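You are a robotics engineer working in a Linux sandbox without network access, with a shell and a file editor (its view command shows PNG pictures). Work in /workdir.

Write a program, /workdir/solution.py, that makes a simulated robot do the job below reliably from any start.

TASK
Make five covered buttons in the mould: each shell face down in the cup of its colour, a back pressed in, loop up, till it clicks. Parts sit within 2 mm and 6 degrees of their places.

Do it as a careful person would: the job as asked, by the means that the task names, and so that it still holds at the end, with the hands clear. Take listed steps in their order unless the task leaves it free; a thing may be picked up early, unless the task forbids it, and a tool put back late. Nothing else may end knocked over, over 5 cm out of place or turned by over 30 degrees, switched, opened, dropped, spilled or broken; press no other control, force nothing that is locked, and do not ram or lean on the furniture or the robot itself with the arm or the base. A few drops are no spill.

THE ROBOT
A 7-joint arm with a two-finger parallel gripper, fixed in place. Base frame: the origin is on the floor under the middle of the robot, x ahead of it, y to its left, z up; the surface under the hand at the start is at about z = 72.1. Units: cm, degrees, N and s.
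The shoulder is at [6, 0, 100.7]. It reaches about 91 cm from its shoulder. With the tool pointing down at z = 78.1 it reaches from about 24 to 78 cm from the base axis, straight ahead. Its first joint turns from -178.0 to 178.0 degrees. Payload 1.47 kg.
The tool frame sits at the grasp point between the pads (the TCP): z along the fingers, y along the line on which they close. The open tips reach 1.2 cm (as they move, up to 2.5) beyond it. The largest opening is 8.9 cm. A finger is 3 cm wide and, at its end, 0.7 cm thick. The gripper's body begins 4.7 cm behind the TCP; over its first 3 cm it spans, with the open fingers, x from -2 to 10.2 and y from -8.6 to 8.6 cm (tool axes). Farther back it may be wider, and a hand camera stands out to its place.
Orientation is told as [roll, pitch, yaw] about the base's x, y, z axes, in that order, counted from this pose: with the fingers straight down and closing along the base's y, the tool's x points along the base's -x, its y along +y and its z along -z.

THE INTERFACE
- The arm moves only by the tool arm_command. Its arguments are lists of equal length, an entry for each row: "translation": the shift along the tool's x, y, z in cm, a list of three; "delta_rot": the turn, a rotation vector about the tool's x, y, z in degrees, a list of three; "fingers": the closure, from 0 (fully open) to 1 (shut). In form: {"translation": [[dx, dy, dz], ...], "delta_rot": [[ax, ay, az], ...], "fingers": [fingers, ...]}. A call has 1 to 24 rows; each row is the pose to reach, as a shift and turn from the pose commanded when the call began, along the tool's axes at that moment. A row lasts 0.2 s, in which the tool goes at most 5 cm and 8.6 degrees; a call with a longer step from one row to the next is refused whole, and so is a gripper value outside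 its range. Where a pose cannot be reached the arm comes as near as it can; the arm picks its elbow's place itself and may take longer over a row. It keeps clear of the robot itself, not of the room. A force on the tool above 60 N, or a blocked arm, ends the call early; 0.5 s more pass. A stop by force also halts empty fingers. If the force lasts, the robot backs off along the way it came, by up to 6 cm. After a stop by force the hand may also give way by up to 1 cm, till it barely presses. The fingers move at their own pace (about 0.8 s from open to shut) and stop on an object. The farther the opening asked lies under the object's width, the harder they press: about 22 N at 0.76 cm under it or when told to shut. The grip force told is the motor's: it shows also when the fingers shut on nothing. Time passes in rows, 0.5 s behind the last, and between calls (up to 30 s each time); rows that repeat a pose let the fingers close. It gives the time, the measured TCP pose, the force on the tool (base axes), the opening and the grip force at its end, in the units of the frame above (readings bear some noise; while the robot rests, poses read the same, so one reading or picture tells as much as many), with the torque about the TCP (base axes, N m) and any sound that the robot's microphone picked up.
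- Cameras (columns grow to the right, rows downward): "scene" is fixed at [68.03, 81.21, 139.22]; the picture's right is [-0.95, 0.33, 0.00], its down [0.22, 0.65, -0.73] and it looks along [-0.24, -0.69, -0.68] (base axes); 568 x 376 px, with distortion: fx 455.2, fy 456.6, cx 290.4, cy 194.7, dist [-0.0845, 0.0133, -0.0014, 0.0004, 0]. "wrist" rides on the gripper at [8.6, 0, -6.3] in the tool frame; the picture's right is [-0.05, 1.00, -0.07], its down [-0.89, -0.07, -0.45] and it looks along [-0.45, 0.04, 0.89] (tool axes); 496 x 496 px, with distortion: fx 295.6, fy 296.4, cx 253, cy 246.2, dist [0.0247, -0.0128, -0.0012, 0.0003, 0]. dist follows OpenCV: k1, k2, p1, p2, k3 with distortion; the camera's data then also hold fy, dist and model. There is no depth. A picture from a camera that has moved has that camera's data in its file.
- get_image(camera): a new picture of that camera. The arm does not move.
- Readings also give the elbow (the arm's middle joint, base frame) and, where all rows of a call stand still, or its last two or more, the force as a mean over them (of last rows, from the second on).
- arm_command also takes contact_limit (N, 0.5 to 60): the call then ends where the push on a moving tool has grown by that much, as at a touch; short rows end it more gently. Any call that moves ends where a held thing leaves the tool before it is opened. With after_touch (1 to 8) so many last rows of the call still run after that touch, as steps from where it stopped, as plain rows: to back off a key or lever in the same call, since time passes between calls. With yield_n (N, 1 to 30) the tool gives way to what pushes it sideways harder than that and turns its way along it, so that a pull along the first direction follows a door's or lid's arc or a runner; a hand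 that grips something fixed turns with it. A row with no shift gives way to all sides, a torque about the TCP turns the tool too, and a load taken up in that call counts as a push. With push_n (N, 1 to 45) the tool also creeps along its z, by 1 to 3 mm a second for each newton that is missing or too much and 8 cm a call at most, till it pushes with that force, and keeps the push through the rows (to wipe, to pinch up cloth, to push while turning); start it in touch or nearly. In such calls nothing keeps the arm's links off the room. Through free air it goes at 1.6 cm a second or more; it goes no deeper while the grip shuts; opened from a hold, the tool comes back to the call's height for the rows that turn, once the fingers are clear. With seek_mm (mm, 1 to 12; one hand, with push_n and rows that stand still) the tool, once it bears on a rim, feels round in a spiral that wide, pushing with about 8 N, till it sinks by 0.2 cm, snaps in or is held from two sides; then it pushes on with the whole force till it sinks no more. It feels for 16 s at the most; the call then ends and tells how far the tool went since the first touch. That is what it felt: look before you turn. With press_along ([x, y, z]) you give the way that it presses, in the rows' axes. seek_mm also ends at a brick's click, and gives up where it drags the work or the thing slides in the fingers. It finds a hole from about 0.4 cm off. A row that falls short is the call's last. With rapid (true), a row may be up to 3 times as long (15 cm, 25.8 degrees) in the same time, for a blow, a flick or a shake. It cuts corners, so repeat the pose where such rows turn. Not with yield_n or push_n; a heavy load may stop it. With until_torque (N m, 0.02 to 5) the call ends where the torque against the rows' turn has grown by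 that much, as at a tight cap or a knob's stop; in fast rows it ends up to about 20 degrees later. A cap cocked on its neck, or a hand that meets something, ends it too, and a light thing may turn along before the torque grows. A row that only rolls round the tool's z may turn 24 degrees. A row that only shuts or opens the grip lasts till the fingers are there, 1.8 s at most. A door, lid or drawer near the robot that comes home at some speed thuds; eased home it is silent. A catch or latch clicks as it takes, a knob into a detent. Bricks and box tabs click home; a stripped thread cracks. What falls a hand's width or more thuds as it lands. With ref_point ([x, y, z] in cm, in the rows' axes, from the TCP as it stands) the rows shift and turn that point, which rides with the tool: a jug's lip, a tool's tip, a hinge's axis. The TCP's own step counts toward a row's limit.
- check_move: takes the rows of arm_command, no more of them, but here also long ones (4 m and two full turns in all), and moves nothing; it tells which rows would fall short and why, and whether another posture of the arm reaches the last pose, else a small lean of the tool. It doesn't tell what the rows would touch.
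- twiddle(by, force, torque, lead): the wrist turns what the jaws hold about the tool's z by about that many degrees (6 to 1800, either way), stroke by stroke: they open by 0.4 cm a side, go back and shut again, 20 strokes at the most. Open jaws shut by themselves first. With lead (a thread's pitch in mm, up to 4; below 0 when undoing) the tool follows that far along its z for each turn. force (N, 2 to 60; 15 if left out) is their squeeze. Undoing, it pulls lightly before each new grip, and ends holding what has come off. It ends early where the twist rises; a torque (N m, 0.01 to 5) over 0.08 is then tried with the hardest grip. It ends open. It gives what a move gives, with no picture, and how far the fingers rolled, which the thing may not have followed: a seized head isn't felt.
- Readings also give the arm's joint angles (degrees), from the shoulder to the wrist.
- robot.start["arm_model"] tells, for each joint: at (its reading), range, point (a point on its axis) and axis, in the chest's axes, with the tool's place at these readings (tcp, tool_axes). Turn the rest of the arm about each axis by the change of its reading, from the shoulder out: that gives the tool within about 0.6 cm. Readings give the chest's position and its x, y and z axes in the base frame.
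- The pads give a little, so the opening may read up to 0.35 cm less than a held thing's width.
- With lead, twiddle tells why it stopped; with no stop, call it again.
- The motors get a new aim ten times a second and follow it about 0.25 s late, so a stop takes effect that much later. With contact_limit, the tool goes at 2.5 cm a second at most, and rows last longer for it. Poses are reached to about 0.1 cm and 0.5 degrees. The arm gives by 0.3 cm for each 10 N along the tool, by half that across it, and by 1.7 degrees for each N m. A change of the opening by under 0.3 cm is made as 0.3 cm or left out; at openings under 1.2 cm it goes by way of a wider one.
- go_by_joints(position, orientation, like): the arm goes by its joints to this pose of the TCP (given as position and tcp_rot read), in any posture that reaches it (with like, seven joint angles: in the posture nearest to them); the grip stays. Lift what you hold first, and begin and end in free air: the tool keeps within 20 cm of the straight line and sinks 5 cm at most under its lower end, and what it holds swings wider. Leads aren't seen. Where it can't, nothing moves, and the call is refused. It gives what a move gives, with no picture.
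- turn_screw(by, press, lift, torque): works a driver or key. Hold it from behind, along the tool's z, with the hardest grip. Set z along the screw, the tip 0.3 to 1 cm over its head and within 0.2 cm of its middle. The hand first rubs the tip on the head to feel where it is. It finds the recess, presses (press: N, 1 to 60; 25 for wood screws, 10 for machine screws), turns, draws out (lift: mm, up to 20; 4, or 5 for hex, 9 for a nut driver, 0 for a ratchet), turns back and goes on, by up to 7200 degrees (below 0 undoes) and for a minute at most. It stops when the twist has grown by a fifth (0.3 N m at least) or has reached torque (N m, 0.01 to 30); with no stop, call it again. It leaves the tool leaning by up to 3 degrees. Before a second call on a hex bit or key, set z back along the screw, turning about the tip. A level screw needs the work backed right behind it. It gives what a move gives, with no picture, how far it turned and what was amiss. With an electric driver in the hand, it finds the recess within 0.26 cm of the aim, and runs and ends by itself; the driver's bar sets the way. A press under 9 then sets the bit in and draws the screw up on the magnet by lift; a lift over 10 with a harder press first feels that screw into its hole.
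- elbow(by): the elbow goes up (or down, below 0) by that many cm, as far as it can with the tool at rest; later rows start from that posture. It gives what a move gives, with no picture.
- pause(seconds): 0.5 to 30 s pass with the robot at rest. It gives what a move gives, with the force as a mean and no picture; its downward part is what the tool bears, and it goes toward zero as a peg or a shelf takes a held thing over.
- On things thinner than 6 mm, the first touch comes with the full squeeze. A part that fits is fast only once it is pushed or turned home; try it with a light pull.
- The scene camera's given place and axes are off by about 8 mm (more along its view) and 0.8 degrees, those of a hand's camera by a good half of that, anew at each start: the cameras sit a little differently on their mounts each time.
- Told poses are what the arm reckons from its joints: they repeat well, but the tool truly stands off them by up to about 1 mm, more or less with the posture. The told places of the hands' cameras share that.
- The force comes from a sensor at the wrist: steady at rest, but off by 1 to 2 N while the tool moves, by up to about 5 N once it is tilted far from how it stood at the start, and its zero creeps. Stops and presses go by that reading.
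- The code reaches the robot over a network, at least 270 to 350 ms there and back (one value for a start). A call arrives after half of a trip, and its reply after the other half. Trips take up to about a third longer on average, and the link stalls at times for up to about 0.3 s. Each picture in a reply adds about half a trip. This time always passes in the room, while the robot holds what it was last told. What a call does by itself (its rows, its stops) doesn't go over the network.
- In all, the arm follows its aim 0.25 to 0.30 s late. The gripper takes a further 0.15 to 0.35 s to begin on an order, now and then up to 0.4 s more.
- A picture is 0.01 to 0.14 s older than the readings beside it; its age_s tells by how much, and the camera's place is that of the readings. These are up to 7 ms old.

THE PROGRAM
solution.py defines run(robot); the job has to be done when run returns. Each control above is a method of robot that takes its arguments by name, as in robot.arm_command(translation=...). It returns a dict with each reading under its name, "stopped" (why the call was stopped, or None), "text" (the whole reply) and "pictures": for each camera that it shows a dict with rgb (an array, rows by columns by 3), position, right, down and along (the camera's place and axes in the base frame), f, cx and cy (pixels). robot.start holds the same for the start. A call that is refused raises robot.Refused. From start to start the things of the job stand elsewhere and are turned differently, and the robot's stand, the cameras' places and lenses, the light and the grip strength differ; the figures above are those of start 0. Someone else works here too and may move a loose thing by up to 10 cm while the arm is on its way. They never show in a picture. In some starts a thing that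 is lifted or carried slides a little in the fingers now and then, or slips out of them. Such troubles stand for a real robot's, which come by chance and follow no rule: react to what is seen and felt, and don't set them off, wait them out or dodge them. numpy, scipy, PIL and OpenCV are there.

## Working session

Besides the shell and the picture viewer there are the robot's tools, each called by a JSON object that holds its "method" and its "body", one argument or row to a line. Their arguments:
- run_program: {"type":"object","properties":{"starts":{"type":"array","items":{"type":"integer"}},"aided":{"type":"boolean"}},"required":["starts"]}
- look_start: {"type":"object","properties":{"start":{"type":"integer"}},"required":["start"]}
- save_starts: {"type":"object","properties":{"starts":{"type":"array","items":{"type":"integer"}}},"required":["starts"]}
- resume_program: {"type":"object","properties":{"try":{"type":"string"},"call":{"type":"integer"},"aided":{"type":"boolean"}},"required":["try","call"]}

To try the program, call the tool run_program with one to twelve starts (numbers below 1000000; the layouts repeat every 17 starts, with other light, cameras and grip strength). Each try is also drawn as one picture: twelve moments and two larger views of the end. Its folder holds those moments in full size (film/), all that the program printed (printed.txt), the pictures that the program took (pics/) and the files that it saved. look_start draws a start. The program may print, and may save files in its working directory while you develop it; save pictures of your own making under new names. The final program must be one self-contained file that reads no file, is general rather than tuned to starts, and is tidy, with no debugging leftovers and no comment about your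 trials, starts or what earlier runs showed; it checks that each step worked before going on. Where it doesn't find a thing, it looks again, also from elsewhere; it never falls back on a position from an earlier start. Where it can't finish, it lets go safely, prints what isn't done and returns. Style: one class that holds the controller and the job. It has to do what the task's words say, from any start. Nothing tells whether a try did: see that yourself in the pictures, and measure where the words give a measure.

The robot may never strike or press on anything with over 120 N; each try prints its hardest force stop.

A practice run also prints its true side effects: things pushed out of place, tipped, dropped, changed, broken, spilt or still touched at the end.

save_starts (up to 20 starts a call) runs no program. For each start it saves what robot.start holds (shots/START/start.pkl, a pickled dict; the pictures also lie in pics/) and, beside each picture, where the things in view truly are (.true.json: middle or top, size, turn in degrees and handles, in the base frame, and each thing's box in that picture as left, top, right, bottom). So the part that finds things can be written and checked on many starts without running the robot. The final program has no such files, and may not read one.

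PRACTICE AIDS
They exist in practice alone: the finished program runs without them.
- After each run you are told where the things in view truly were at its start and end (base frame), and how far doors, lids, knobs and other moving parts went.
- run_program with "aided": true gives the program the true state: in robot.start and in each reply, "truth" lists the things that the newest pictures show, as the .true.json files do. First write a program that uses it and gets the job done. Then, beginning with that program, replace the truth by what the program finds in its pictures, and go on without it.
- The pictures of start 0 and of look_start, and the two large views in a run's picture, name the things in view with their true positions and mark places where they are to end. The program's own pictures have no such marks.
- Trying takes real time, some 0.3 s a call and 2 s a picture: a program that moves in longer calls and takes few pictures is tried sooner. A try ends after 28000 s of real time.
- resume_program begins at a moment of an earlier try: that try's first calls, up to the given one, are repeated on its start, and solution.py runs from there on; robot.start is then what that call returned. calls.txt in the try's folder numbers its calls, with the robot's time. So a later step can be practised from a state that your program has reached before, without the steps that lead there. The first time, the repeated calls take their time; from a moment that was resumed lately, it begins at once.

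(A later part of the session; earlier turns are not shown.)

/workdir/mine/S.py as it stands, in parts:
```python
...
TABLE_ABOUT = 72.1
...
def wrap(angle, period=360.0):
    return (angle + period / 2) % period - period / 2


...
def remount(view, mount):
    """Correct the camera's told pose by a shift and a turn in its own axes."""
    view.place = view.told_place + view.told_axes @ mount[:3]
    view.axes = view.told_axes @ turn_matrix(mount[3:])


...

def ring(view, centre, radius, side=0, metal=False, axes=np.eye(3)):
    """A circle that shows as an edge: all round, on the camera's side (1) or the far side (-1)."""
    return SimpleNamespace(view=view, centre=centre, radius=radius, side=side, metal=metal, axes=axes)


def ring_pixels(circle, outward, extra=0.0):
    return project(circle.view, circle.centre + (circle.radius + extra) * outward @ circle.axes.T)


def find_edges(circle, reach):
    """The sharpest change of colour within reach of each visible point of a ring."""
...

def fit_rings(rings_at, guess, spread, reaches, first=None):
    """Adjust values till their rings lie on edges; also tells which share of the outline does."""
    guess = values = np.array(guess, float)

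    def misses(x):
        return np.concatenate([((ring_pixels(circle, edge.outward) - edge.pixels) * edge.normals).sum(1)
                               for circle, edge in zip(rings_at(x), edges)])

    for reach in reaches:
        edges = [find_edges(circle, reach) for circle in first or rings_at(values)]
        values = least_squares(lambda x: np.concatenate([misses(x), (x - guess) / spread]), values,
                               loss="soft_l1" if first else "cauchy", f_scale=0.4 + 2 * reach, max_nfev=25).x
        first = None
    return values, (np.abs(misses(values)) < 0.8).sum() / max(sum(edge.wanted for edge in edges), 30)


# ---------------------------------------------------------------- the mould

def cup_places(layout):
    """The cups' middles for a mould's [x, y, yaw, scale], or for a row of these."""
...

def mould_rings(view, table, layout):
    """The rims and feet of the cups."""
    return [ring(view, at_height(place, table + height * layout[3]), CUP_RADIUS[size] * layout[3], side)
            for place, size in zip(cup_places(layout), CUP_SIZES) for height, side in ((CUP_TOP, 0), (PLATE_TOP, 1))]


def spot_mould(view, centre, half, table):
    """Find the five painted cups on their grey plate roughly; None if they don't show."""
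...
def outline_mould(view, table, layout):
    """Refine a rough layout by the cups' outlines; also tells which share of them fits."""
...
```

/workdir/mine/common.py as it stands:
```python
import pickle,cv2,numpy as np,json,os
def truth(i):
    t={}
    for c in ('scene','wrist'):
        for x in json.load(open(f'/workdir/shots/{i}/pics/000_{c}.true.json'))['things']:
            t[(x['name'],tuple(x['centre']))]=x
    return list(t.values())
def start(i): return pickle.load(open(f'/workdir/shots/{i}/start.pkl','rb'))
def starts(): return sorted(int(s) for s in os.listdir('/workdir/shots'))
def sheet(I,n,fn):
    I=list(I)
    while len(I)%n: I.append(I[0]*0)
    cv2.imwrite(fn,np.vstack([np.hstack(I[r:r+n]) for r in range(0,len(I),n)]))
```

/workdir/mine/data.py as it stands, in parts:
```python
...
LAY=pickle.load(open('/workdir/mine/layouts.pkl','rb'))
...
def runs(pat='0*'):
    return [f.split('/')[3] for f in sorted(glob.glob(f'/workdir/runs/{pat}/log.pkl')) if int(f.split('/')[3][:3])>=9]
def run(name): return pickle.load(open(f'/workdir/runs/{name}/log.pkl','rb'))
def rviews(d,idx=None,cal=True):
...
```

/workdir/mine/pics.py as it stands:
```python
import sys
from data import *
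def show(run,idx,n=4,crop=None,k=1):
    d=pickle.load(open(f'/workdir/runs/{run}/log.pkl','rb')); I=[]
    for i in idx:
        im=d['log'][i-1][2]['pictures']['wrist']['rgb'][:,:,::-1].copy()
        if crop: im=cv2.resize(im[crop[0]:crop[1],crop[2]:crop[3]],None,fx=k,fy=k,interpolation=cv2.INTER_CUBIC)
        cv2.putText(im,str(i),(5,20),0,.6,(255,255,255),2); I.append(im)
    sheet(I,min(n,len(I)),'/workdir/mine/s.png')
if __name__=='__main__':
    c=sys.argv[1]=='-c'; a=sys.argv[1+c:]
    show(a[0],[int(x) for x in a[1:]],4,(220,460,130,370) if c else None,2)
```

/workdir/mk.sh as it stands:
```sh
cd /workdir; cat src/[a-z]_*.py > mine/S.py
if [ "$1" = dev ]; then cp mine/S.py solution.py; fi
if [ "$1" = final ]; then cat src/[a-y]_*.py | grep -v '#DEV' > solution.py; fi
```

```bash
cd /workdir && python3 - <<'EOF'
s=open('src/b_rings.py').read()
s=s.replace('''def ring(view, centre, radius, side=0, metal=False, axes=np.eye(3)):
    """A circle that shows as an edge: all round, on the camera's side (1) or the far side (-1)."""
    return SimpleNamespace(view=view, centre=centre, radius=radius, side=side, metal=metal, axes=axes)
''','''def ring(view, centre, radius, side=0, metal=False, axes=np.eye(3), bloom=0.0):
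    """A circle that shows as an edge: all round, on the camera's side (1) or the far side (-1).

    A bright ground spills over the edge by bloom, in pixels."""
    return SimpleNamespace(view=view, centre=centre, radius=radius, side=side, metal=metal, axes=axes, bloom=bloom)
''')
s=s[:s.index('def fit_rings')]+'''def fit_rings(rings_at, guess, spread, reaches, first=None):
    """Adjust values till their rings lie on edges; also tells which share of the outline does."""
    def misses(change):
        return np.concatenate([((ring_pixels(circle, edge.outward) - edge.pixels) * edge.normals).sum(1) - circle.bloom
                               for circle, edge in zip(rings_at(guess + change * spread), edges)])

    def strain(change, slack):
        return np.concatenate([slack * np.arcsinh(misses(change) / slack), change])

    change = np.zeros(len(guess))
    for reach in reaches:
        edges = [find_edges(circle, reach) for circle in first or rings_at(guess + change * spread)]
        for slack in (30.0, 1.0, 0.3) if first else (0.2 + reach,):
            change = least_squares(strain, change, args=(slack,), method="lm", ftol=1e-4).x
        first = None
    return guess + change * spread, (np.abs(misses(change)) < 0.8).sum() / max(sum(edge.wanted for edge in edges), 30)


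'''
open('src/b_rings.py','w').write(s)
s=open('src/c_mould.py').read()
s=s.replace('def mould_rings(view, table, layout):','def mould_rings(view, table, layout, bloom=0.0):').replace('CUP_RADIUS[size] * layout[3], side)\n','CUP_RADIUS[size] * layout[3], side, bloom=bloom)\n')
open('src/c_mould.py','w').write(s)
EOF
sh mk.sh; cd mine; cat > t11.py <<'EOF'
from data import *
from S import *
import time,sys
for name in runs():
    d=run(name); V=rviews(d,range(1,17),False)
    T=[t for v in V for t in v.truth if t['name']=='button mould'][-1]
    for n in (12,16):
        first=[];W=[]
        for v in V[:n]:
            remount(v,np.zeros(6))
            m=spot_mould(v,T['centre'],16,TABLE_ABOUT)
            if m is None: continue
            x,q=outline_mould(v,TABLE_ABOUT,m.layout)
            if q>.6: first+=mould_rings(v,TABLE_ABOUT,x); W.append(v); X=x
        def rings_at(x):
            for v in W: remount(v,x[:6])
            return [c for v in W for c in mould_rings(v,x[6],x[7:11],x[11])]
        for b in (1e-3,.5):
            t0=time.time()
            x,q=fit_rings(rings_at,[0]*6+[TABLE_ABOUT,*X,0],np.array([.4,.4,.7,.5,.5,.5,.7,3,3,20,.3,b]),(.1,.1,.05),first)
            print(name,n,len(W),x[:6].round(2),'dz %.2f'%(x[6]-T['foot_top_z'][0]),(x[7:9]-T['centre'][:2]).round(2),'%.1f s %.3f/%.3f b %.2f q %.2f t %.1f'%(wrap(x[9]-T['yaw']),x[10],T['size'][0]/18.5,x[11],q,time.time()-t0))
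EOF
python3 t11.py
```

```text
Traceback (most recent call last):
  File "/workdir/mine/t11.py", line 5, in <module>
    d=run(name); V=rviews(d,range(1,17),False)
  File "/workdir/mine/S.py", line 1076, in run
    robot = Rec(robot); J = ButtonMaker(robot); t0 = time.process_time()
  File "/workdir/mine/S.py", line 1064, in __init__
    def __init__(s, robot): s.r = robot; s.start = robot.start; s.last = robot.start
                                                   ^^^^^^^^^^^
AttributeError: 'str' object has no attribute 'start'
```

```bash
cd /workdir/mine; sed -i 's/^def run(name)/def rload(name)/' data.py; sed -i 's/d=run(name)/d=rload(name)/' t11.py; python3 t11.py
```

```text
009_start0 12 6 [-0.03  0.18  0.11  0.22  0.19  0.16] dz 0.13 [-0.19 -0.01] -0.2 s 0.981/0.984 b 0.00 q 0.90 t 0.7
009_start0 12 6 [-0.04  0.19  0.1   0.23  0.2   0.16] dz 0.13 [-0.19 -0.  ] -0.2 s 0.982/0.984 b 0.03 q 0.91 t 0.8
009_start0 16 10 [0.01 0.15 0.26 0.15 0.24 0.21] dz -0.00 [-0.18 -0.11] -0.2 s 0.983/0.984 b 0.00 q 0.91 t 1.2
009_start0 16 10 [0.01 0.15 0.26 0.15 0.25 0.21] dz -0.01 [-0.18 -0.11] -0.2 s 0.983/0.984 b 0.04 q 0.91 t 1.9
009_start15 12 4 [ 0.4  -0.04  0.87  0.12 -0.05 -0.1 ] dz -0.36 [ 0.01 -0.11] -0.0 s 1.034/1.038 b 0.00 q 0.84 t 0.4
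009_start15 12 4 [-0.01  0.01  0.64  0.08  0.89 -0.02] dz 0.37 [ 0.09 -0.21] 0.1 s 1.035/1.038 b 0.16 q 0.55 t 0.8
009_start15 16 7 [ 0.31 -0.    0.5   0.14  0.07 -0.07] dz 0.06 [ 0.03 -0.1 ] -0.0 s 1.036/1.038 b 0.00 q 0.88 t 0.7
009_start15 16 7 [ 0.33  0.09  0.66  0.24  0.29 -0.17] dz 0.21 [ 0.05 -0.12] 0.1 s 1.032/1.038 b 0.06 q 0.48 t 1.6
010_start18 12 5 [ 0.08  0.04  0.13 -0.09  0.31 -0.3 ] dz 0.09 [0.03 0.01] 0.1 s 1.010/1.011 b 0.00 q 0.80 t 0.5
010_start18 12 5 [ 0.17  0.09 -0.06 -0.03  0.32 -0.28] dz 0.31 [ 0.11 -0.07] 0.1 s 1.012/1.011 b 0.14 q 0.71 t 1.0
010_start18 16 9 [-0.02  0.05  0.18 -0.25  0.44 -0.29] dz 0.13 [-0.08 -0.05] 0.2 s 1.010/1.011 b 0.00 q 0.85 t 0.9
010_start18 16 9 [-0.04  0.12  0.1  -0.21  0.51 -0.41] dz 0.25 [-0.08 -0.05] 0.3 s 1.010/1.011 b 0.05 q 0.76 t 1.8
010_start20 12 6 [ 0.41  0.47 -1.18 -0.04  0.21  0.32] dz 0.10 [ 0.11 -0.13] -0.1 s 0.947/0.951 b 0.00 q 0.84 t 0.6
010_start20 12 6 [-0.11  0.86 -0.9  -0.57  1.02  0.35] dz -1.19 [-0.56 -0.18] 0.0 s 0.960/0.951 b 0.01 q 0.41 t 1.0
010_start20 16 10 [ 0.29  0.55 -1.17  0.01  0.32  0.31] dz 0.13 [ 0.06 -0.15] -0.1 s 0.947/0.951 b 0.00 q 0.86 t 1.1
010_start20 16 10 [ 0.55  0.65 -2.01 -0.48  0.61  0.46] dz -0.40 [ 0.06 -0.14] 0.1 s 0.960/0.951 b -0.00 q 0.34 t 1.9
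010_start22 12 5 [ 0.5  -0.33  0.03 -0.28 -0.26  0.12] dz -0.00 [-0.1  -0.04] -0.1 s 0.991/0.995 b 0.00 q 0.89 t 0.6
010_start22 12 5 [ 0.5  -0.31 -0.01 -0.27 -0.25  0.12] dz 0.04 [-0.1  -0.04] -0.1 s 0.992/0.995 b 0.03 q 0.89 t 0.9
010_start22 16 9 [ 0.36 -0.37  0.13 -0.4  -0.12  0.11] dz -0.03 [-0.16 -0.04] -0.1 s 0.990/0.995 b 0.00 q 0.91 t 1.1
010_start22 16 9 [ 0.74 -0.49 -0.11 -0.59 -0.51  0.11] dz 0.14 [-0.11 -0.08] -0.1 s 0.991/0.995 b 0.04 q 0.59 t 2.1
010_start25 12 5 [-0.38  0.1   0.36  0.51 -0.02  0.23] dz -0.52 [0.02 0.05] -0.1 s 0.921/0.930 b 0.00 q 0.70 t 0.7
010_start25 12 5 [ 0.32  0.16 -0.05  1.09 -0.9   0.29] dz -0.08 [0.44 0.23] -0.1 s 0.928/0.930 b 0.31 q 0.52 t 1.1
010_start25 16 9 [-0.33  0.17 -0.23  0.21 -0.08  0.17] dz 0.32 [-0.18 -0.01] -0.3 s 0.930/0.930 b 0.00 q 0.79 t 1.2
010_start25 16 9 [-0.72  0.5  -0.69  0.54  0.1   0.04] dz 0.43 [-0.23  0.  ] -0.0 s 0.936/0.930 b 0.26 q 0.41 t 1.8
010_start29 12 4 [-0.03 -0.01  0.03  0.25 -0.16  0.21] dz -0.22 [-0.04 -0.02] -0.2 s 0.923/0.924 b 0.00 q 0.85 t 0.4
010_start29 12 4 [-0.04 -0.01  0.03  0.24 -0.16  0.2 ] dz -0.22 [-0.05 -0.03] -0.2 s 0.924/0.924 b 0.05 q 0.84 t 0.6
010_start29 16 8 [-0.04  0.05 -0.2   0.23 -0.18  0.2 ] dz 0.05 [-0.1  -0.04] -0.2 s 0.923/0.924 b 0.00 q 0.90 t 0.8
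010_start29 16 8 [-0.04  0.05 -0.19  0.22 -0.18  0.2 ] dz 0.04 [-0.1  -0.05] -0.2 s 0.923/0.924 b 0.04 q 0.90 t 1.1
010_start31 12 5 [-0.19 -0.06  0.67  0.44 -0.06 -0.19] dz -0.76 [-0.04  0.02] -0.2 s 0.976/0.984 b 0.00 q 0.67 t 0.6
010_start31 12 5 [ 0.07  0.39  1.37  0.97 -0.32 -0.22] dz -1.00 [-0.13 -0.27] -0.2 s 0.976/0.984 b 0.27 q 0.45 t 1.0
010_start31 16 9 [-0.24  0.05  0.09  0.23  0.02 -0.2 ] dz -0.03 [-0.16 -0.08] -0.1 s 0.980/0.984 b 0.00 q 0.74 t 0.9
010_start31 16 9 [-0.24  0.06  0.07  0.23  0.01 -0.21] dz -0.02 [-0.16 -0.08] -0.1 s 0.981/0.984 b 0.09 q 0.74 t 1.6
```

```bash
cd /workdir/mine; sed -i 's/^            t0=time.time()/            t0=time.time(); [remount(v,np.zeros(6)) for v in W]/' t11.py; python3 t11.py | awk 'NR%2==0'
```

```text
009_start0 12 6 [-0.04  0.18  0.09  0.22  0.2   0.16] dz 0.13 [-0.19 -0.01] -0.2 s 0.982/0.984 b 0.03 q 0.90 t 0.6
009_start0 16 10 [0.01 0.15 0.26 0.14 0.24 0.21] dz -0.01 [-0.18 -0.11] -0.2 s 0.983/0.984 b 0.04 q 0.91 t 1.0
009_start15 12 4 [ 0.38 -0.04  0.85  0.09 -0.04 -0.1 ] dz -0.33 [-0.02 -0.12] 0.0 s 1.035/1.038 b 0.10 q 0.84 t 0.4
009_start15 16 7 [ 0.31 -0.01  0.5   0.13  0.07 -0.07] dz 0.04 [ 0.03 -0.09] -0.0 s 1.037/1.038 b 0.07 q 0.88 t 0.8
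010_start18 12 5 [ 0.07  0.05  0.11 -0.09  0.34 -0.3 ] dz 0.12 [ 0.03 -0.  ] 0.1 s 1.012/1.011 b 0.10 q 0.79 t 0.6
010_start18 16 9 [-0.02  0.06  0.16 -0.24  0.44 -0.29] dz 0.14 [-0.08 -0.05] 0.2 s 1.011/1.011 b 0.08 q 0.85 t 0.9
010_start20 12 6 [ 0.42  0.46 -1.13 -0.03  0.21  0.31] dz 0.04 [ 0.12 -0.12] -0.1 s 0.948/0.951 b 0.06 q 0.84 t 0.6
010_start20 16 10 [ 0.29  0.54 -1.17  0.    0.32  0.31] dz 0.12 [ 0.06 -0.15] -0.1 s 0.948/0.951 b 0.05 q 0.86 t 1.0
010_start22 12 5 [ 0.5  -0.32  0.01 -0.29 -0.26  0.12] dz 0.02 [-0.11 -0.04] -0.1 s 0.992/0.995 b 0.03 q 0.88 t 0.5
010_start22 16 9 [ 0.36 -0.37  0.13 -0.4  -0.12  0.12] dz -0.03 [-0.16 -0.04] -0.1 s 0.990/0.995 b 0.04 q 0.91 t 0.9
010_start25 12 5 [-0.33  0.2   0.17  0.49 -0.05  0.26] dz -0.29 [-0.03  0.01] -0.2 s 0.925/0.930 b 0.24 q 0.71 t 0.6
010_start25 16 9 [-0.32  0.2  -0.27  0.2  -0.09  0.18] dz 0.36 [-0.18 -0.01] -0.3 s 0.931/0.930 b 0.11 q 0.79 t 1.0
010_start29 12 4 [-0.02 -0.    0.01  0.24 -0.17  0.21] dz -0.20 [-0.05 -0.04] -0.2 s 0.923/0.924 b 0.05 q 0.84 t 0.4
010_start29 16 8 [-0.04  0.04 -0.19  0.22 -0.18  0.2 ] dz 0.03 [-0.1  -0.04] -0.2 s 0.924/0.924 b 0.04 q 0.90 t 0.7
010_start31 12 5 [-0.23 -0.01  0.62  0.4  -0.01 -0.2 ] dz -0.71 [-0.08 -0.03] -0.2 s 0.979/0.984 b 0.19 q 0.68 t 0.6
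010_start31 16 9 [-0.24  0.06  0.07  0.23  0.01 -0.21] dz -0.02 [-0.16 -0.08] -0.1 s 0.981/0.984 b 0.08 q 0.75 t 0.9
```

```bash
cd /workdir && python3 - <<'EOF'
s=open('src/b_rings.py').read()
s=s.replace(''', axes=np.eye(3), bloom=0.0):
    """A circle that shows as an edge: all round, on the camera's side (1) or the far side (-1).

    A bright ground spills over the edge by bloom, in pixels."""''',''', axes=np.eye(3)):
    """A circle that shows as an edge: all round, on the camera's side (1) or the far side (-1)."""''').replace(', bloom=bloom','').replace(' - circle.bloom','')
open('src/b_rings.py','w').write(s)
s=open('src/c_mould.py').read()
s=s.replace(', bloom=0.0','').replace(', bloom=bloom','')
open('src/c_mould.py','w').write(s)
EOF
sh mk.sh; cd mine; cat > t11.py <<'EOF'
from data import *
from S import *
import time,sys
for name in runs():
    d=rload(name); V=rviews(d,range(1,17),False)
    T=[t for v in V for t in v.truth if t['name']=='button mould'][-1]
    first=[];W=[]
    for v in V:
        m=spot_mould(v,T['centre'],16,TABLE_ABOUT)
        if m is None: continue
        x,q=outline_mould(v,TABLE_ABOUT,m.layout)
        if q>.6: first+=mould_rings(v,TABLE_ABOUT,x); W.append(v); X=x
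    def rings_at(x):
        for v in W: remount(v,x[:6])
        return [c for v in W for c in mould_rings(v,x[6],x[7:11])]
    t0=time.time()
    x,q=fit_rings(rings_at,[0]*6+[T['foot_top_z'][0],*X],np.array([.4,.4,.7,.5,.5,.5,.001,3,3,20,.3]),(.1,.1,.05),first)
    print(name,len(W),x[:6].round(2),'dz %.2f'%(x[6]-T['foot_top_z'][0]),(x[7:9]-T['centre'][:2]).round(2),'%.1f s %.3f/%.3f q %.2f t %.1f'%(wrap(x[9]-T['yaw']),x[10],T['size'][0]/18.5,q,time.time()-t0))
    for v in W:
        y,q=fit_rings(lambda y:mould_rings(v,x[6],np.append(y,x[10])),x[7:10],[1,1,10],(.2,.1,.08))
        print('     ',v.n,(y-x[7:10]).round(2),'%.2f'%q,end='')
    print()
EOF
python3 t11.py
```

```text
009_start0 10 [0.01 0.15 0.25 0.16 0.24 0.21] dz -0.00 [-0.18 -0.11] -0.2 s 0.983/0.984 q 0.91 t 0.9
      1 [-0.01  0.01 -0.02] 0.86      2 [-0.01 -0.01 -0.06] 0.94      5 [-0.02  0.02  0.08] 0.94      7 [ 0.01  0.04 -0.09] 0.88      9 [0.   0.02 0.02] 0.94      12 [0.01 0.01 0.04] 0.92      13 [-0.02  0.02 -0.03] 0.96      14 [-0.   -0.   -0.01] 0.92      15 [0.02 0.01 0.02] 0.92      16 [ 0.   -0.03 -0.01] 0.94
009_start15 7 [ 0.31 -0.05  0.55  0.09  0.07 -0.07] dz 0.00 [ 0.03 -0.09] -0.0 s 1.036/1.038 q 0.88 t 0.6
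      1 [ 0.03  0.03 -0.12] 0.84      2 [ 0.01 -0.03  0.02] 0.87      7 [-0.02  0.01 -0.01] 0.80      12 [-0.01  0.02  0.08] 0.89      13 [ 0.   -0.    0.01] 0.95      15 [-0. -0.  0.] 0.90      16 [ 0.    0.   -0.01] 0.97
010_start18 9 [-0.01 -0.05  0.3  -0.36  0.45 -0.29] dz 0.00 [-0.08 -0.05] 0.2 s 1.010/1.011 q 0.84 t 0.8
      1 [ 0.02  0.02 -0.24] 0.72      2 [ 0.   -0.01 -0.  ] 0.71      3 [ 0.01  0.01 -0.12] 0.83      7 [ 0.01  0.01 -0.08] 0.78      12 [ 0.   -0.    0.08] 0.89      13 [0.02 0.01 0.03] 0.93      14 [-0.02 -0.02  0.05] 0.88      15 [ 0.    0.02 -0.04] 0.86      16 [-0.   -0.   -0.01] 0.94
010_start20 10 [ 0.3   0.44 -1.06 -0.11  0.32  0.33] dz 0.00 [ 0.06 -0.15] -0.1 s 0.947/0.951 q 0.86 t 1.0
      1 [-0.   -0.01  0.07] 0.73      2 [-0.01  0.01 -0.04] 0.92      5 [-0.    0.02 -0.02] 0.75      7 [-0.    0.05 -0.06] 0.76      9 [ 0.02 -0.02 -0.02] 0.91      12 [-0.01  0.02  0.1 ] 0.95      13 [-0.03  0.02  0.01] 0.96      14 [ 0.01 -0.    0.03] 0.93      15 [ 0.01 -0.01 -0.01] 0.88      16 [ 0.   -0.02  0.  ] 0.93
010_start22 9 [ 0.36 -0.35  0.11 -0.38 -0.12  0.12] dz -0.00 [-0.16 -0.04] -0.1 s 0.990/0.995 q 0.91 t 0.9
      1 [-0.01  0.03  0.06] 0.84      2 [-0.02 -0.01 -0.05] 0.88      7 [ 0.04  0.03 -0.05] 0.90      11 [-0.   -0.04  0.09] 0.93      12 [-0.01  0.04  0.07] 0.88      13 [-0.   -0.02  0.01] 0.94      14 [-0.02  0.01 -0.02] 0.96      15 [ 0.03  0.   -0.03] 0.92      16 [ 0.   -0.01  0.01] 0.98
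010_start25 9 [-0.34 -0.07  0.07  0.01 -0.09  0.16] dz 0.00 [-0.18 -0.  ] -0.2 s 0.928/0.930 q 0.77 t 1.0
      1 [0.19 0.05 0.18] 0.79      3 [-0.03  0.05 -0.18] 0.79      7 [ 0.05  0.01 -0.14] 0.64      11 [ 0.01 -0.03  0.09] 0.79      12 [-0.01  0.01  0.17] 0.61      13 [ 0.01  0.02 -0.05] 0.94      14 [ 0.01 -0.02  0.01] 0.86      15 [-0.02 -0.02 -0.07] 0.91      16 [-0.01  0.   -0.02] 0.97
010_start29 8 [-0.04  0.02 -0.15  0.19 -0.18  0.2 ] dz 0.00 [-0.1  -0.04] -0.2 s 0.923/0.924 q 0.91 t 0.6
      1 [ 0.03 -0.   -0.03] 0.79      2 [ 0.    0.   -0.01] 0.83      7 [ 0.   -0.01  0.01] 0.87      12 [-0.   -0.01  0.07] 0.89      13 [ 0.   -0.01 -0.02] 0.97      14 [ 0.01 -0.    0.02] 0.93      15 [-0.02 -0.    0.05] 0.92      16 [ 0.    0.01 -0.03] 0.98
010_start31 9 [-0.24  0.07  0.07  0.26  0.01 -0.2 ] dz -0.00 [-0.16 -0.08] -0.1 s 0.980/0.984 q 0.74 t 0.9
      1 [ 0.06  0.1  -0.59] 0.64      2 [ 0.02 -0.01 -0.11] 0.62      3 [-0.   -0.02 -0.17] 0.79      7 [ 0.   -0.01 -0.19] 0.60      12 [-0.02 -0.02 -0.01] 0.75      13 [ 0.   -0.01  0.  ] 0.93      14 [ 0.01  0.   -0.  ] 0.79      15 [-0.02 -0.01 -0.  ] 0.85      16 [0.   0.02 0.06] 0.92
```

```bash
cd /workdir/mine; cat > moved.py <<'EOF'
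from data import *
import sys
for name in runs(sys.argv[1] if len(sys.argv)>1 else '0*'):
    d=rload(name); k=int(name.split('start')[1])%17
    known=[(t['name'],np.array(t['centre'][:2])) for t in LAY[k]]
    M=[t for t in LAY[k] if t['name']=='button mould'][0]
    print(name)
    for i,(c,r,g) in enumerate(d['log']):
        for t in g.get('truth',[]):
            p=np.array(t['centre'][:2])
            if not any(n==t['name'] and np.linalg.norm(p-q)<.8 for n,q in known) and t['foot_top_z'][0]<d['state']['table']+.5:
                print('   p%d c%d'%(i+1,c),t['name'],t['centre'],t['tilt'],'nearest %.1f'%min([np.linalg.norm(p-q) for n,q in known if n==t['name']]+[99]))
                known.append((t['name'],p))
EOF
python3 moved.py; grep -v ' best \| track \| press \| stock ' ../runs/010_start31/notes.txt | cut -c1-200 | grep -B6 -A10 TROUBLE
```

```text
009_start0
   p4 c10 clear tape roll [101.2, -14.1, 74.4] 0 nearest 99.0
   p5 c12 small green basket [92.9, 6.7, 74.9] 0 nearest 99.0
   p7 c16 small blue brush [91.2, 58.0, 73.9] 1 nearest 99.0
c202 p54 t356 clicked True time_s: 356.1 | position: [47.94, 37.84, 78.06] | tcp_rot: [0.2, 0.3, -101.0] | wrist_force: [1.1, 1.9, 3.5] | mean force: [1.16, 1.87, 3.5] | moment: [0.09, -0.05, 0.0] | g
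c207 p55 t361 in cup [[back large None [-0.08 -0.03 0.00] 1.00]]
c207 p55 t361 STEP fit_back 3
c209 p56 t365 seen [27.46 43.22 72.46] [[shell large grey [19.93 47.47] 0.97 0.11] [back small None [27.44 43.22] 1.00 0.08]]
c213 p56 t371 grip 0.53 0.37 [0.03 0.02 0.73] 26.50
c214 p57 t371 in hand [0.00 0.00] 0.00 0.53
c215 p57 t373 TROUBLE the part slipped out of the fingers time_s: 373.0 | position: [27.38, 43.3, 81.49] | tcp_rot: [0.3, 0.2, -127.0] | wrist_force: [-0.3, -0.2, -0.1] | moment: [0.03, -0.03, -0.01] 
c217 p58 t374 STEP fit_back 3
c219 p59 t380 seen [59.03 8.65 72.46] [[back small None [59.02 8.60] 1.00 0.08]]
c222 p59 t385 grip 0.53 0.37 [0.02 0.03 0.71] 26.30
c223 p60 t385 in hand [0.00 0.00] 0.00 0.53
c225 p60 t388 elbow 2.05 [34.60 26.90 -27.50 111.30 17.10 45.90 107.60]
c227 p61 t392 in hand [0.00 0.00] 0.00 0.49
c229 p61 t398 back rest 0.14 [-0.30 0.00 0.60]
c231 p61 t401 HEARD [heard: snap]
c231 p61 t401 clicked True time_s: 400.7 | position: [37.47, 36.94, 78.02] | tcp_rot: [-0.2, -0.4, 110.5] | wrist_force: [0.2, -0.2, 10.3] | mean force: [0.02, -0.36, 10.35] | moment: [-0.09, 0.04, -0
c236 p62 t406 in cup [[back small None [-0.08 -0.03 0.00] 1.00]]Traceback (most recent call last):
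  File "/workdir/mine/moved.py", line 11, in <module>
    if not any(n==t['name'] and np.linalg.norm(p-q)<.8 for n,q in known) and t['foot_top_z'][0]<d['state']['table']+.5:
                                                                             ~^^^^^^^^^^^^^^
KeyError: 'foot_top_z'
```

```bash
cd /workdir; for r in runs/010_start{18,20,22,29,31}; do echo $r; grep -h 'shell rest\|back rest' $r/notes.txt | awk '{printf "%s ", $6}'; echo; grep -c 'set down' $r/notes.txt; grep -h 'in hand' $r/notes.txt | grep -v '0.00 0.00' | cut -d' ' -f6- | tr '\n' ';'; echo; grep cpu $r/notes.txt; done
```

```text
runs/010_start18
0.23 -0.01 0.25 0.02 0.03 0.15 0.15 0.13 0.14 0.15 
4
[-0.01 0.06] 1.00 3.80;[-0.00 0.05] 1.00 3.80;[-0.04 -0.03] 1.00 3.80;[0.02 0.02] 1.00 3.80;[0.05 -0.04] 1.00 3.80;[0.02 0.06] 0.95 3.80;[-0.06 0.11] 1.00 3.80;[0.05 0.03] 1.00 2.92;[-0.01 0.02] 0.94 2.92;[0.04 -0.03] 0.90 2.88;[0.01 -0.02] 1.00 2.92;[0.03 0.09] 0.91 2.92;[0.01 0.12] 0.17 0.52;[0.54 -0.31] 0.07 0.52;
c282 p65 t474 cpu 19.57
runs/010_start20
0.01 -0.01 0.00 0.05 0.23 0.17 0.16 0.15 0.15 0.14 
3
[-0.00 -0.04] 1.00 3.57;[-0.02 -0.04] 1.00 3.57;[-0.04 -0.05] 1.00 3.57;[0.00 0.01] 1.00 3.57;[0.01 -0.00] 1.00 3.60;[0.00 -0.04] 1.00 3.60;[0.04 -0.06] 0.97 3.60;[-0.00 0.01] 1.00 2.76;[-0.03 -0.02] 1.00 2.76;[-0.06 -0.02] 1.00 2.76;[0.01 0.03] 1.00 2.69;[-0.04 0.10] 1.00 2.69;
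c251 p63 t437 cpu 24.48
runs/010_start22
0.14 0.08 0.20 0.13 0.07 0.16 0.09 0.15 0.15 0.15 
1
[0.02 0.01] 1.00 3.72;[-0.03 0.00] 1.00 3.72;[0.07 0.02] 1.00 3.69;[0.12 0.08] 1.00 3.69;[-0.11 -0.01] 0.72 3.72;[0.05 0.05] 1.00 3.72;[0.01 0.07] 0.97 3.72;[0.00 0.04] 1.00 3.75;[0.01 0.17] 1.00 3.75;[-0.01 0.05] 1.00 2.88;[0.01 -0.00] 1.00 2.88;[0.02 0.05] 1.00 2.85;[-0.12 0.03] 1.00 2.85;
c300 p88 t505 cpu 28.43
runs/010_start29
0.05 -0.02 -0.02 0.10 -0.02 0.12 0.09 0.11 0.16 0.14 
3
[-0.01 -0.06] 1.00 3.48;[0.07 -0.07] 1.00 3.48;[0.04 0.01] 1.00 3.48;[0.06 -0.07] 1.00 3.48;[0.04 0.02] 1.00 3.48;[-0.02 -0.03] 0.13 2.67;[0.03 0.04] 1.00 2.67;[0.00 0.04] 1.00 2.67;[0.01 0.08] 1.00 2.67;[0.04 0.02] 1.00 2.67;[-0.09 -0.05] 1.00 2.67;[0.00 0.07] 0.43 0.48;
c258 p64 t470 cpu 22.39
runs/010_start31
0.08 0.09 0.07 0.03 0.11 0.11 0.14 0.13 0.14 0.10 
2
[0.01 0.04] 0.83 3.69;[-0.08 0.03] 0.84 3.65;[-0.07 -0.01] 0.95 3.65;[-0.01 -0.01] 1.00 3.72;[-0.03 -0.02] 0.86 3.72;[-0.02 -0.05] 0.84 3.72;[-0.06 -0.09] 0.97 3.72;[-0.01 -0.02] 0.83 2.85;[-0.06 0.02] 0.94 2.81;[-0.11 0.07] 0.94 2.81;[-0.04 -0.05] 0.92 2.81;[-0.10 -0.04] 0.92 2.81;[-0.03 -0.32] 0.07 0.53;[0.00 -0.00] 0.00 0.49;
c279 p79 t474 cpu 31.23
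```

```bash
cd /workdir/mine; cat > moved.py <<'EOF'
from data import *
import sys
for name in runs(sys.argv[1] if len(sys.argv)>1 else '0*'):
    d=rload(name); k=int(name.split('start')[1])%17
    known=[(t['name'],np.array(t['centre'][:2])) for t in LAY[k]]
    print(name)
    for i,(c,r,g) in enumerate(d['log']):
        for t in g.get('truth',[]):
            if 'centre' not in t: continue
            p=np.array(t['centre'][:2]); near=min([np.linalg.norm(p-q) for n,q in known if n==t['name']]+[99])
            if near>.8 and ('button' not in t['name'] or 'mould' in t['name'] or t['centre'][2]<d['state']['table']+1.5):
                if near<99: print('   p%d c%d'%(i+1,c),t['name'],t['centre'],t.get('tilt'),'nearest %.1f'%near)
                known.append((t['name'],p))
EOF
python3 moved.py; grep 'set down' ../runs/0{09,10}*/notes.txt
```

```text
009_start0
   p8 c18 care card [85.0, 62.2, 72.3] None nearest 1.0
   p31 c103 yellow button shell [69.7, 2.6, 72.7] 0 nearest 11.6
   p57 c223 small button back [67.7, 6.6, 72.9] 0 nearest 3.3
009_start15
   p8 c18 care card [65.9, 77.3, 72.0] None nearest 0.9
   p27 c86 blue button shell [32.2, 34.8, 72.4] 0 nearest 7.7
   p53 c220 small button back [24.2, 46.9, 72.7] 0 nearest 6.6
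   p59 c258 small button back [32.1, 34.8, 72.7] 0 nearest 11.9
010_start18
   p8 c18 care card [79.0, 69.2, 72.2] None nearest 1.0
   p27 c86 blue button shell [36.7, 45.0, 72.6] 0 nearest 16.7
   p37 c131 pink button shell [26.8, 51.1, 72.6] 0 nearest 15.4
   p61 c261 small button back [40.8, 40.8, 72.8] 0 nearest 4.0
010_start20
   p27 c85 blue button shell [64.5, 23.1, 72.6] 0 nearest 13.9
   p32 c106 lint roller [46.8, 59.5, 82.4] 90 nearest 1.8
   p33 c114 yellow button shell [30.5, 45.2, 72.6] 0 nearest 27.6
   p51 c194 large button back [56.5, 33.2, 72.8] 0 nearest 6.0
010_start22
   p8 c18 care card [73.1, 66.6, 73.1] None nearest 1.0
   p27 c87 blue button shell [36.6, 38.0, 73.5] 0 nearest 12.1
   p33 c108 blue button shell [41.0, 34.6, 73.5] 0 nearest 5.6
010_start25
   p8 c18 care card [65.3, 71.8, 71.4] None nearest 0.9
   p53 c198 large button back [33.0, 34.2, 72.0] 0 nearest 15.4
   p57 c217 large button back [59.0, 28.3, 72.0] 0 nearest 26.7
010_start29
   p8 c18 care card [54.9, 87.6, 72.6] None nearest 1.0
   p32 c108 yellow button shell [23.5, 52.2, 72.9] 0 nearest 15.6
   p44 c164 large button back [51.3, 26.3, 73.1] 0 nearest 8.3
010_start31
   p17 c42 care card [63.5, 82.8, 72.6] None nearest 0.9
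   p19 c56 red button shell [39.6, 24.0, 73.0] 0 nearest 42.5
   p36 c123 yellow button shell [27.4, 54.2, 73.0] 0 nearest 14.3
   p58 c217 small button back [25.2, 42.8, 73.2] 0 nearest 2.4
../runs/009_start0/notes.txt:c99 p30 t188 set down [69.62 2.49 72.15 -130.00 -10.00] 0.00
../runs/009_start0/notes.txt:c219 p56 t387 set down [67.61 6.50 72.15 -20.00 25.00] -0.03
../runs/009_start15/notes.txt:c82 p26 t156 set down [32.13 34.82 71.85 120.00 -10.00] 0.00
../runs/009_start15/notes.txt:c216 p52 t367 set down [24.11 46.79 71.85 -140.00 0.00] 0.02
../runs/009_start15/notes.txt:c254 p58 t433 set down [32.12 34.82 71.85 120.00 -10.00] -0.00
../runs/010_start18/notes.txt:c82 p26 t157 set down [36.78 44.85 72.14 30.00 45.00] -0.02
../runs/010_start18/notes.txt:c127 p36 t232 set down [26.80 50.88 72.14 -10.00 45.00] 0.01
../runs/010_start18/notes.txt:c201 p50 t351 set down [60.85 14.85 72.14 -150.00 -15.00] 0.03
../runs/010_start18/notes.txt:c257 p60 t438 set down [40.79 40.82 72.14 0.00 10.00] 0.01
../runs/010_start20/notes.txt:c81 p26 t162 set down [64.57 23.16 72.20 -140.00 -20.00] -0.00
../runs/010_start20/notes.txt:c110 p32 t217 set down [30.51 45.15 72.20 -50.00 40.00] -0.02
../runs/010_start20/notes.txt:c190 p50 t348 set down [56.56 33.14 72.20 -60.00 5.00] -0.02
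../runs/010_start22/notes.txt:c83 p26 t163 set down [36.67 37.97 72.94 -120.00 -20.00] 0.02
../runs/010_start25/notes.txt:c194 p52 t306 set down [32.95 34.26 71.50 -150.00 0.00] 0.05
../runs/010_start25/notes.txt:c212 p56 t338 set down [58.95 28.24 71.50 -150.00 0.00] -0.01
../runs/010_start25/notes.txt:c231 p60 t370 set down [58.94 28.26 71.50 -150.00 0.00] -0.00
../runs/010_start25/notes.txt:c249 p64 t401 set down [58.93 28.27 71.50 -150.00 0.00] 0.01
../runs/010_start25/notes.txt:c267 p68 t431 set down [58.92 28.25 71.50 -150.00 0.00] 0.00
../runs/010_start25/notes.txt:c286 p72 t463 set down [58.94 28.27 71.50 -150.00 0.00] -0.02
../runs/010_start25/notes.txt:c304 p76 t495 set down [58.95 28.26 71.50 -150.00 0.00] -0.00
../runs/010_start29/notes.txt:c104 p31 t213 set down [23.43 52.24 72.39 -130.00 -30.00] -0.01
../runs/010_start29/notes.txt:c132 p37 t264 set down [63.46 14.22 72.39 -70.00 -10.00] 0.00
../runs/010_start29/notes.txt:c160 p43 t313 set down [51.42 26.25 72.39 -100.00 -30.00] 0.03
../runs/010_start31/notes.txt:c52 p18 t117 set down [39.44 24.12 72.46 -50.00 40.00] 0.06
../runs/010_start31/notes.txt:c119 p35 t231 set down [27.47 54.14 72.46 -120.00 -10.00] 0.01
```

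```bash
cd /workdir/mine; python3 - <<'EOF'
from data import *
d=rload('010_start20')
for i,(c,r,g) in enumerate(d['log']):
    for t in g['truth']:
        if 'roller' in t['name']: print(i+1,c,t['centre'],t['yaw'],t['tilt'])
for c in range(96,112):
    n,k,o=d['calls'][c]; print(c+1,n,len(k.get('fingers',[])),o.get('position'),o.get('tcp_rot'),o.get('wrist_force'),o.get('gripper_width'),o.get('joint angles'),o.get('elbow'))
EOF
grep -v ' track \| press \| stock ' ../runs/010_start20/notes.txt | cut -c1-200 | grep '^c9[5-9]\|^c1[01][0-9]'; python3 pics.py 010_start20 9 10 30 31 32
```

```text
1 4 [45.0, 59.8, 82.4] 157.0 90
5 12 [45.0, 59.8, 82.4] 157.0 90
6 14 [45.0, 59.8, 82.4] 157.0 90
7 16 [45.0, 59.8, 82.4] 157.0 90
8 18 [45.0, 59.8, 82.4] 157.0 90
9 20 [45.0, 59.8, 82.4] 157.0 90
12 26 [45.0, 59.8, 82.4] 157.0 90
13 28 [45.0, 59.8, 82.4] 157.0 90
14 30 [45.0, 59.8, 82.4] 157.0 90
15 32 [45.0, 59.8, 82.4] 157.0 90
16 34 [45.0, 59.8, 82.4] 157.0 90
17 41 [45.0, 59.8, 82.4] 157.0 90
18 46 [45.0, 59.8, 82.4] 157.0 90
19 49 [45.0, 59.8, 82.4] 157.0 90
20 55 [45.0, 59.8, 82.4] 157.0 90
21 57 [45.0, 59.8, 82.4] 157.0 90
22 61 [45.0, 59.8, 82.4] 157.0 90
23 64 [45.0, 59.8, 82.4] 157.0 90
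24 70 [45.0, 59.8, 82.4] 157.0 90
27 85 [45.0, 59.8, 82.4] 157.0 90
28 91 [45.0, 59.8, 82.4] 157.0 90
29 94 [45.0, 59.8, 82.4] 157.0 90
30 100 [45.0, 59.8, 82.4] 157.0 90
31 102 [45.0, 59.8, 82.4] 157.0 90
32 106 [46.8, 59.5, 82.4] 160.0 90
33 114 [46.8, 59.5, 82.4] 160.0 90
34 118 [46.8, 59.5, 82.4] 160.0 90
35 121 [46.8, 59.5, 82.4] 160.0 90
36 127 [46.8, 59.5, 82.4] 160.0 90
37 129 [46.8, 59.5, 82.4] 160.0 90
38 134 [46.8, 59.5, 82.4] 160.0 90
39 137 [46.8, 59.5, 82.4] 160.0 90
40 143 [46.8, 59.5, 82.4] 160.0 90
41 145 [46.8, 59.5, 82.4] 160.0 90
42 149 [46.8, 59.5, 82.4] 160.0 90
43 152 [46.8, 59.5, 82.4] 160.0 90
44 162 [46.8, 59.5, 82.4] 160.0 90
45 164 [46.8, 59.5, 82.4] 160.0 90
46 168 [46.8, 59.5, 82.4] 160.0 90
47 171 [46.8, 59.5, 82.4] 160.0 90
48 180 [46.8, 59.5, 82.4] 160.0 90
49 182 [46.8, 59.5, 82.4] 160.0 90
50 186 [46.8, 59.5, 82.4] 160.0 90
51 194 [46.8, 59.5, 82.4] 160.0 90
52 198 [46.8, 59.5, 82.4] 160.0 90
53 201 [46.8, 59.5, 82.4] 160.0 90
54 211 [46.8, 59.5, 82.4] 160.0 90
55 213 [46.8, 59.5, 82.4] 160.0 90
56 218 [46.8, 59.5, 82.4] 160.0 90
57 221 [46.8, 59.5, 82.4] 160.0 90
58 231 [46.8, 59.5, 82.4] 160.0 90
59 233 [46.8, 59.5, 82.4] 160.0 90
60 237 [46.8, 59.5, 82.4] 160.0 90
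61 240 [46.8, 59.5, 82.4] 160.0 90
62 249 [46.8, 59.5, 82.4] 160.0 90
63 251 [46.8, 59.5, 82.4] 160.0 90
97 arm_command 2 [52.4, 47.68, 76.96] [0.2, -0.1, 92.4] [0.3, -0.1, -0.1] 4.51 [52.7, 52.6, -10.6, 72.2, 10.4, 56.3, 128.0] [22.81, 20.39, 114.4]
98 arm_command 3 [52.35, 47.63, 81.08] [0.3, 0.0, 92.4] [0.3, -0.2, -0.3] 4.51 [52.9, 48.9, -11.1, 71.5, 9.8, 60.6, 128.4] [22.19, 19.7, 116.12]
99 arm_command 1 [52.42, 47.61, 83.23] [-0.3, -0.2, 92.4] [0.4, 0.2, 0.0] 4.51 [53.2, 47.1, -11.4, 71.2, 9.4, 62.2, 128.6] [21.79, 19.41, 116.92]
100 get_image 0 None None None None None None
101 arm_command 22 [41.19, 66.65, 80.53] [-0.2, 39.7, -169.8] [-0.6, 0.4, -0.1] 4.2 [73.3, 57.1, -6.8, 67.2, -43.5, 43.1, 89.7] [14.5, 26.1, 112.22]
102 get_image 0 None None None None None None
103 arm_command 3 [44.72, 66.97, 76.71] [0.4, 40.4, -170.5] [0.0, -0.3, 0.4] 4.2 [70.8, 66.4, -7.4, 57.1, -42.4, 43.0, 88.0] [16.23, 27.1, 107.59]
104 arm_command 5 [45.82, 67.26, 75.17] [0.0, 39.8, -171.3] [0.1, 0.1, -0.4] 4.2 [69.4, 70.8, -6.9, 51.4, -41.1, 43.8, 86.5] [16.9, 27.3, 105.39]
105 arm_command 2 [45.8, 67.25, 75.12] [0.0, 39.8, -171.2] [0.2, -0.1, -0.2] 2.76 [69.4, 70.8, -6.9, 51.4, -41.1, 43.7, 86.5] [16.9, 27.3, 105.39]
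106 get_image 0 None None None None None None
107 arm_command 5 [41.24, 66.45, 80.59] [-0.3, 40.1, -169.1] [0.1, 0.0, 0.3] 2.76 [73.7, 56.2, -7.6, 69.1, -44.0, 41.4, 89.9] [14.29, 25.89, 112.69]
108 arm_command 14 [25.06, 43.85, 80.73] [0.3, 40.0, -164.3] [0.5, -0.5, -0.1] 2.76 [93.2, 13.6, -18.0, 136.3, -74.6, 31.4, 127.0] [6.97, 11.8, 127.99]
109 arm_command 14 [29.48, 45.0, 75.98] [-0.1, 39.9, -168.9] [0.3, -0.2, -0.3] 2.76 [89.1, 25.8, -19.5, 128.4, -77.5, 26.7, 132.9] [8.0, 17.21, 124.9]
110 arm_command 22 [29.45, 44.99, 75.1] [0.0, 39.9, -168.8] [0.4, -0.4, 0.3] 2.76 [89.1, 27.3, -19.5, 128.0, -78.7, 26.2, 134.6] [7.99, 17.78, 124.5]
111 arm_command 2 [29.46, 44.99, 75.1] [0.0, 39.9, -168.8] [0.3, -0.2, -0.1] 3.64 [89.1, 27.3, -19.5, 128.0, -78.7, 26.2, 134.6] [7.99, 17.78, 124.5]
112 arm_command 4 [24.9, 43.93, 80.64] [-0.3, 39.9, -165.0] [0.1, 0.0, -0.3] 3.64 [92.0, 13.6, -16.6, 136.2, -74.9, 31.5, 127.9] [7.08, 11.81, 127.99]
c96 p29 t187 shell rest 0.00 [0.10 -0.20 0.50]
c100 p30 t191 in cup [[shell large blue [0.03 -0.06 0.00] 1.00]]
c100 p30 t191 STEP seat_shell 3
c100 p30 t191 best [47.43 67.46 73.22 -50.77 40.00] 3.91
c102 p31 t197 seen [46.88 67.38 72.20] [[shell small yellow [46.87 67.41] 1.00 0.08]]
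c102 p31 t197 best [47.42 67.50 73.22 -49.78 40.00] 3.99
c105 p31 t203 grip 2.76 2.75 [-1.04 0.01 0.44] 17.80
c106 p32 t203 in hand [-0.00 0.01] 1.00 2.76
c107 p32 t205 best [30.51 45.15 72.20 -50.00 40.00] 0.15
c110 p32 t217 set down [30.51 45.15 72.20 -50.00 40.00] -0.02
c112 p32 t220 best [30.51 45.15 72.76 -50.43 0.00] 0.00
c114 p33 t222 seen [30.51 45.15 72.20] [[shell small yellow [30.56 45.16] 1.00 0.08] [back small None [31.88 54.03] 1.00 0.09] [shell small pink [34.38 33.27] 1.00 0.11]]
c114 p33 t222 best [30.56 45.16 72.76 -48.48 0.00] 0.00
c117 p33 t228 grip 2.76 2.75 [-0.00 0.06 0.53] 17.00
c118 p34 t228 in hand [-0.03 -0.02] 1.00 2.76
c119 p34 t230 best [43.53 42.63 74.44 -48.73 0.00] 0.00
```

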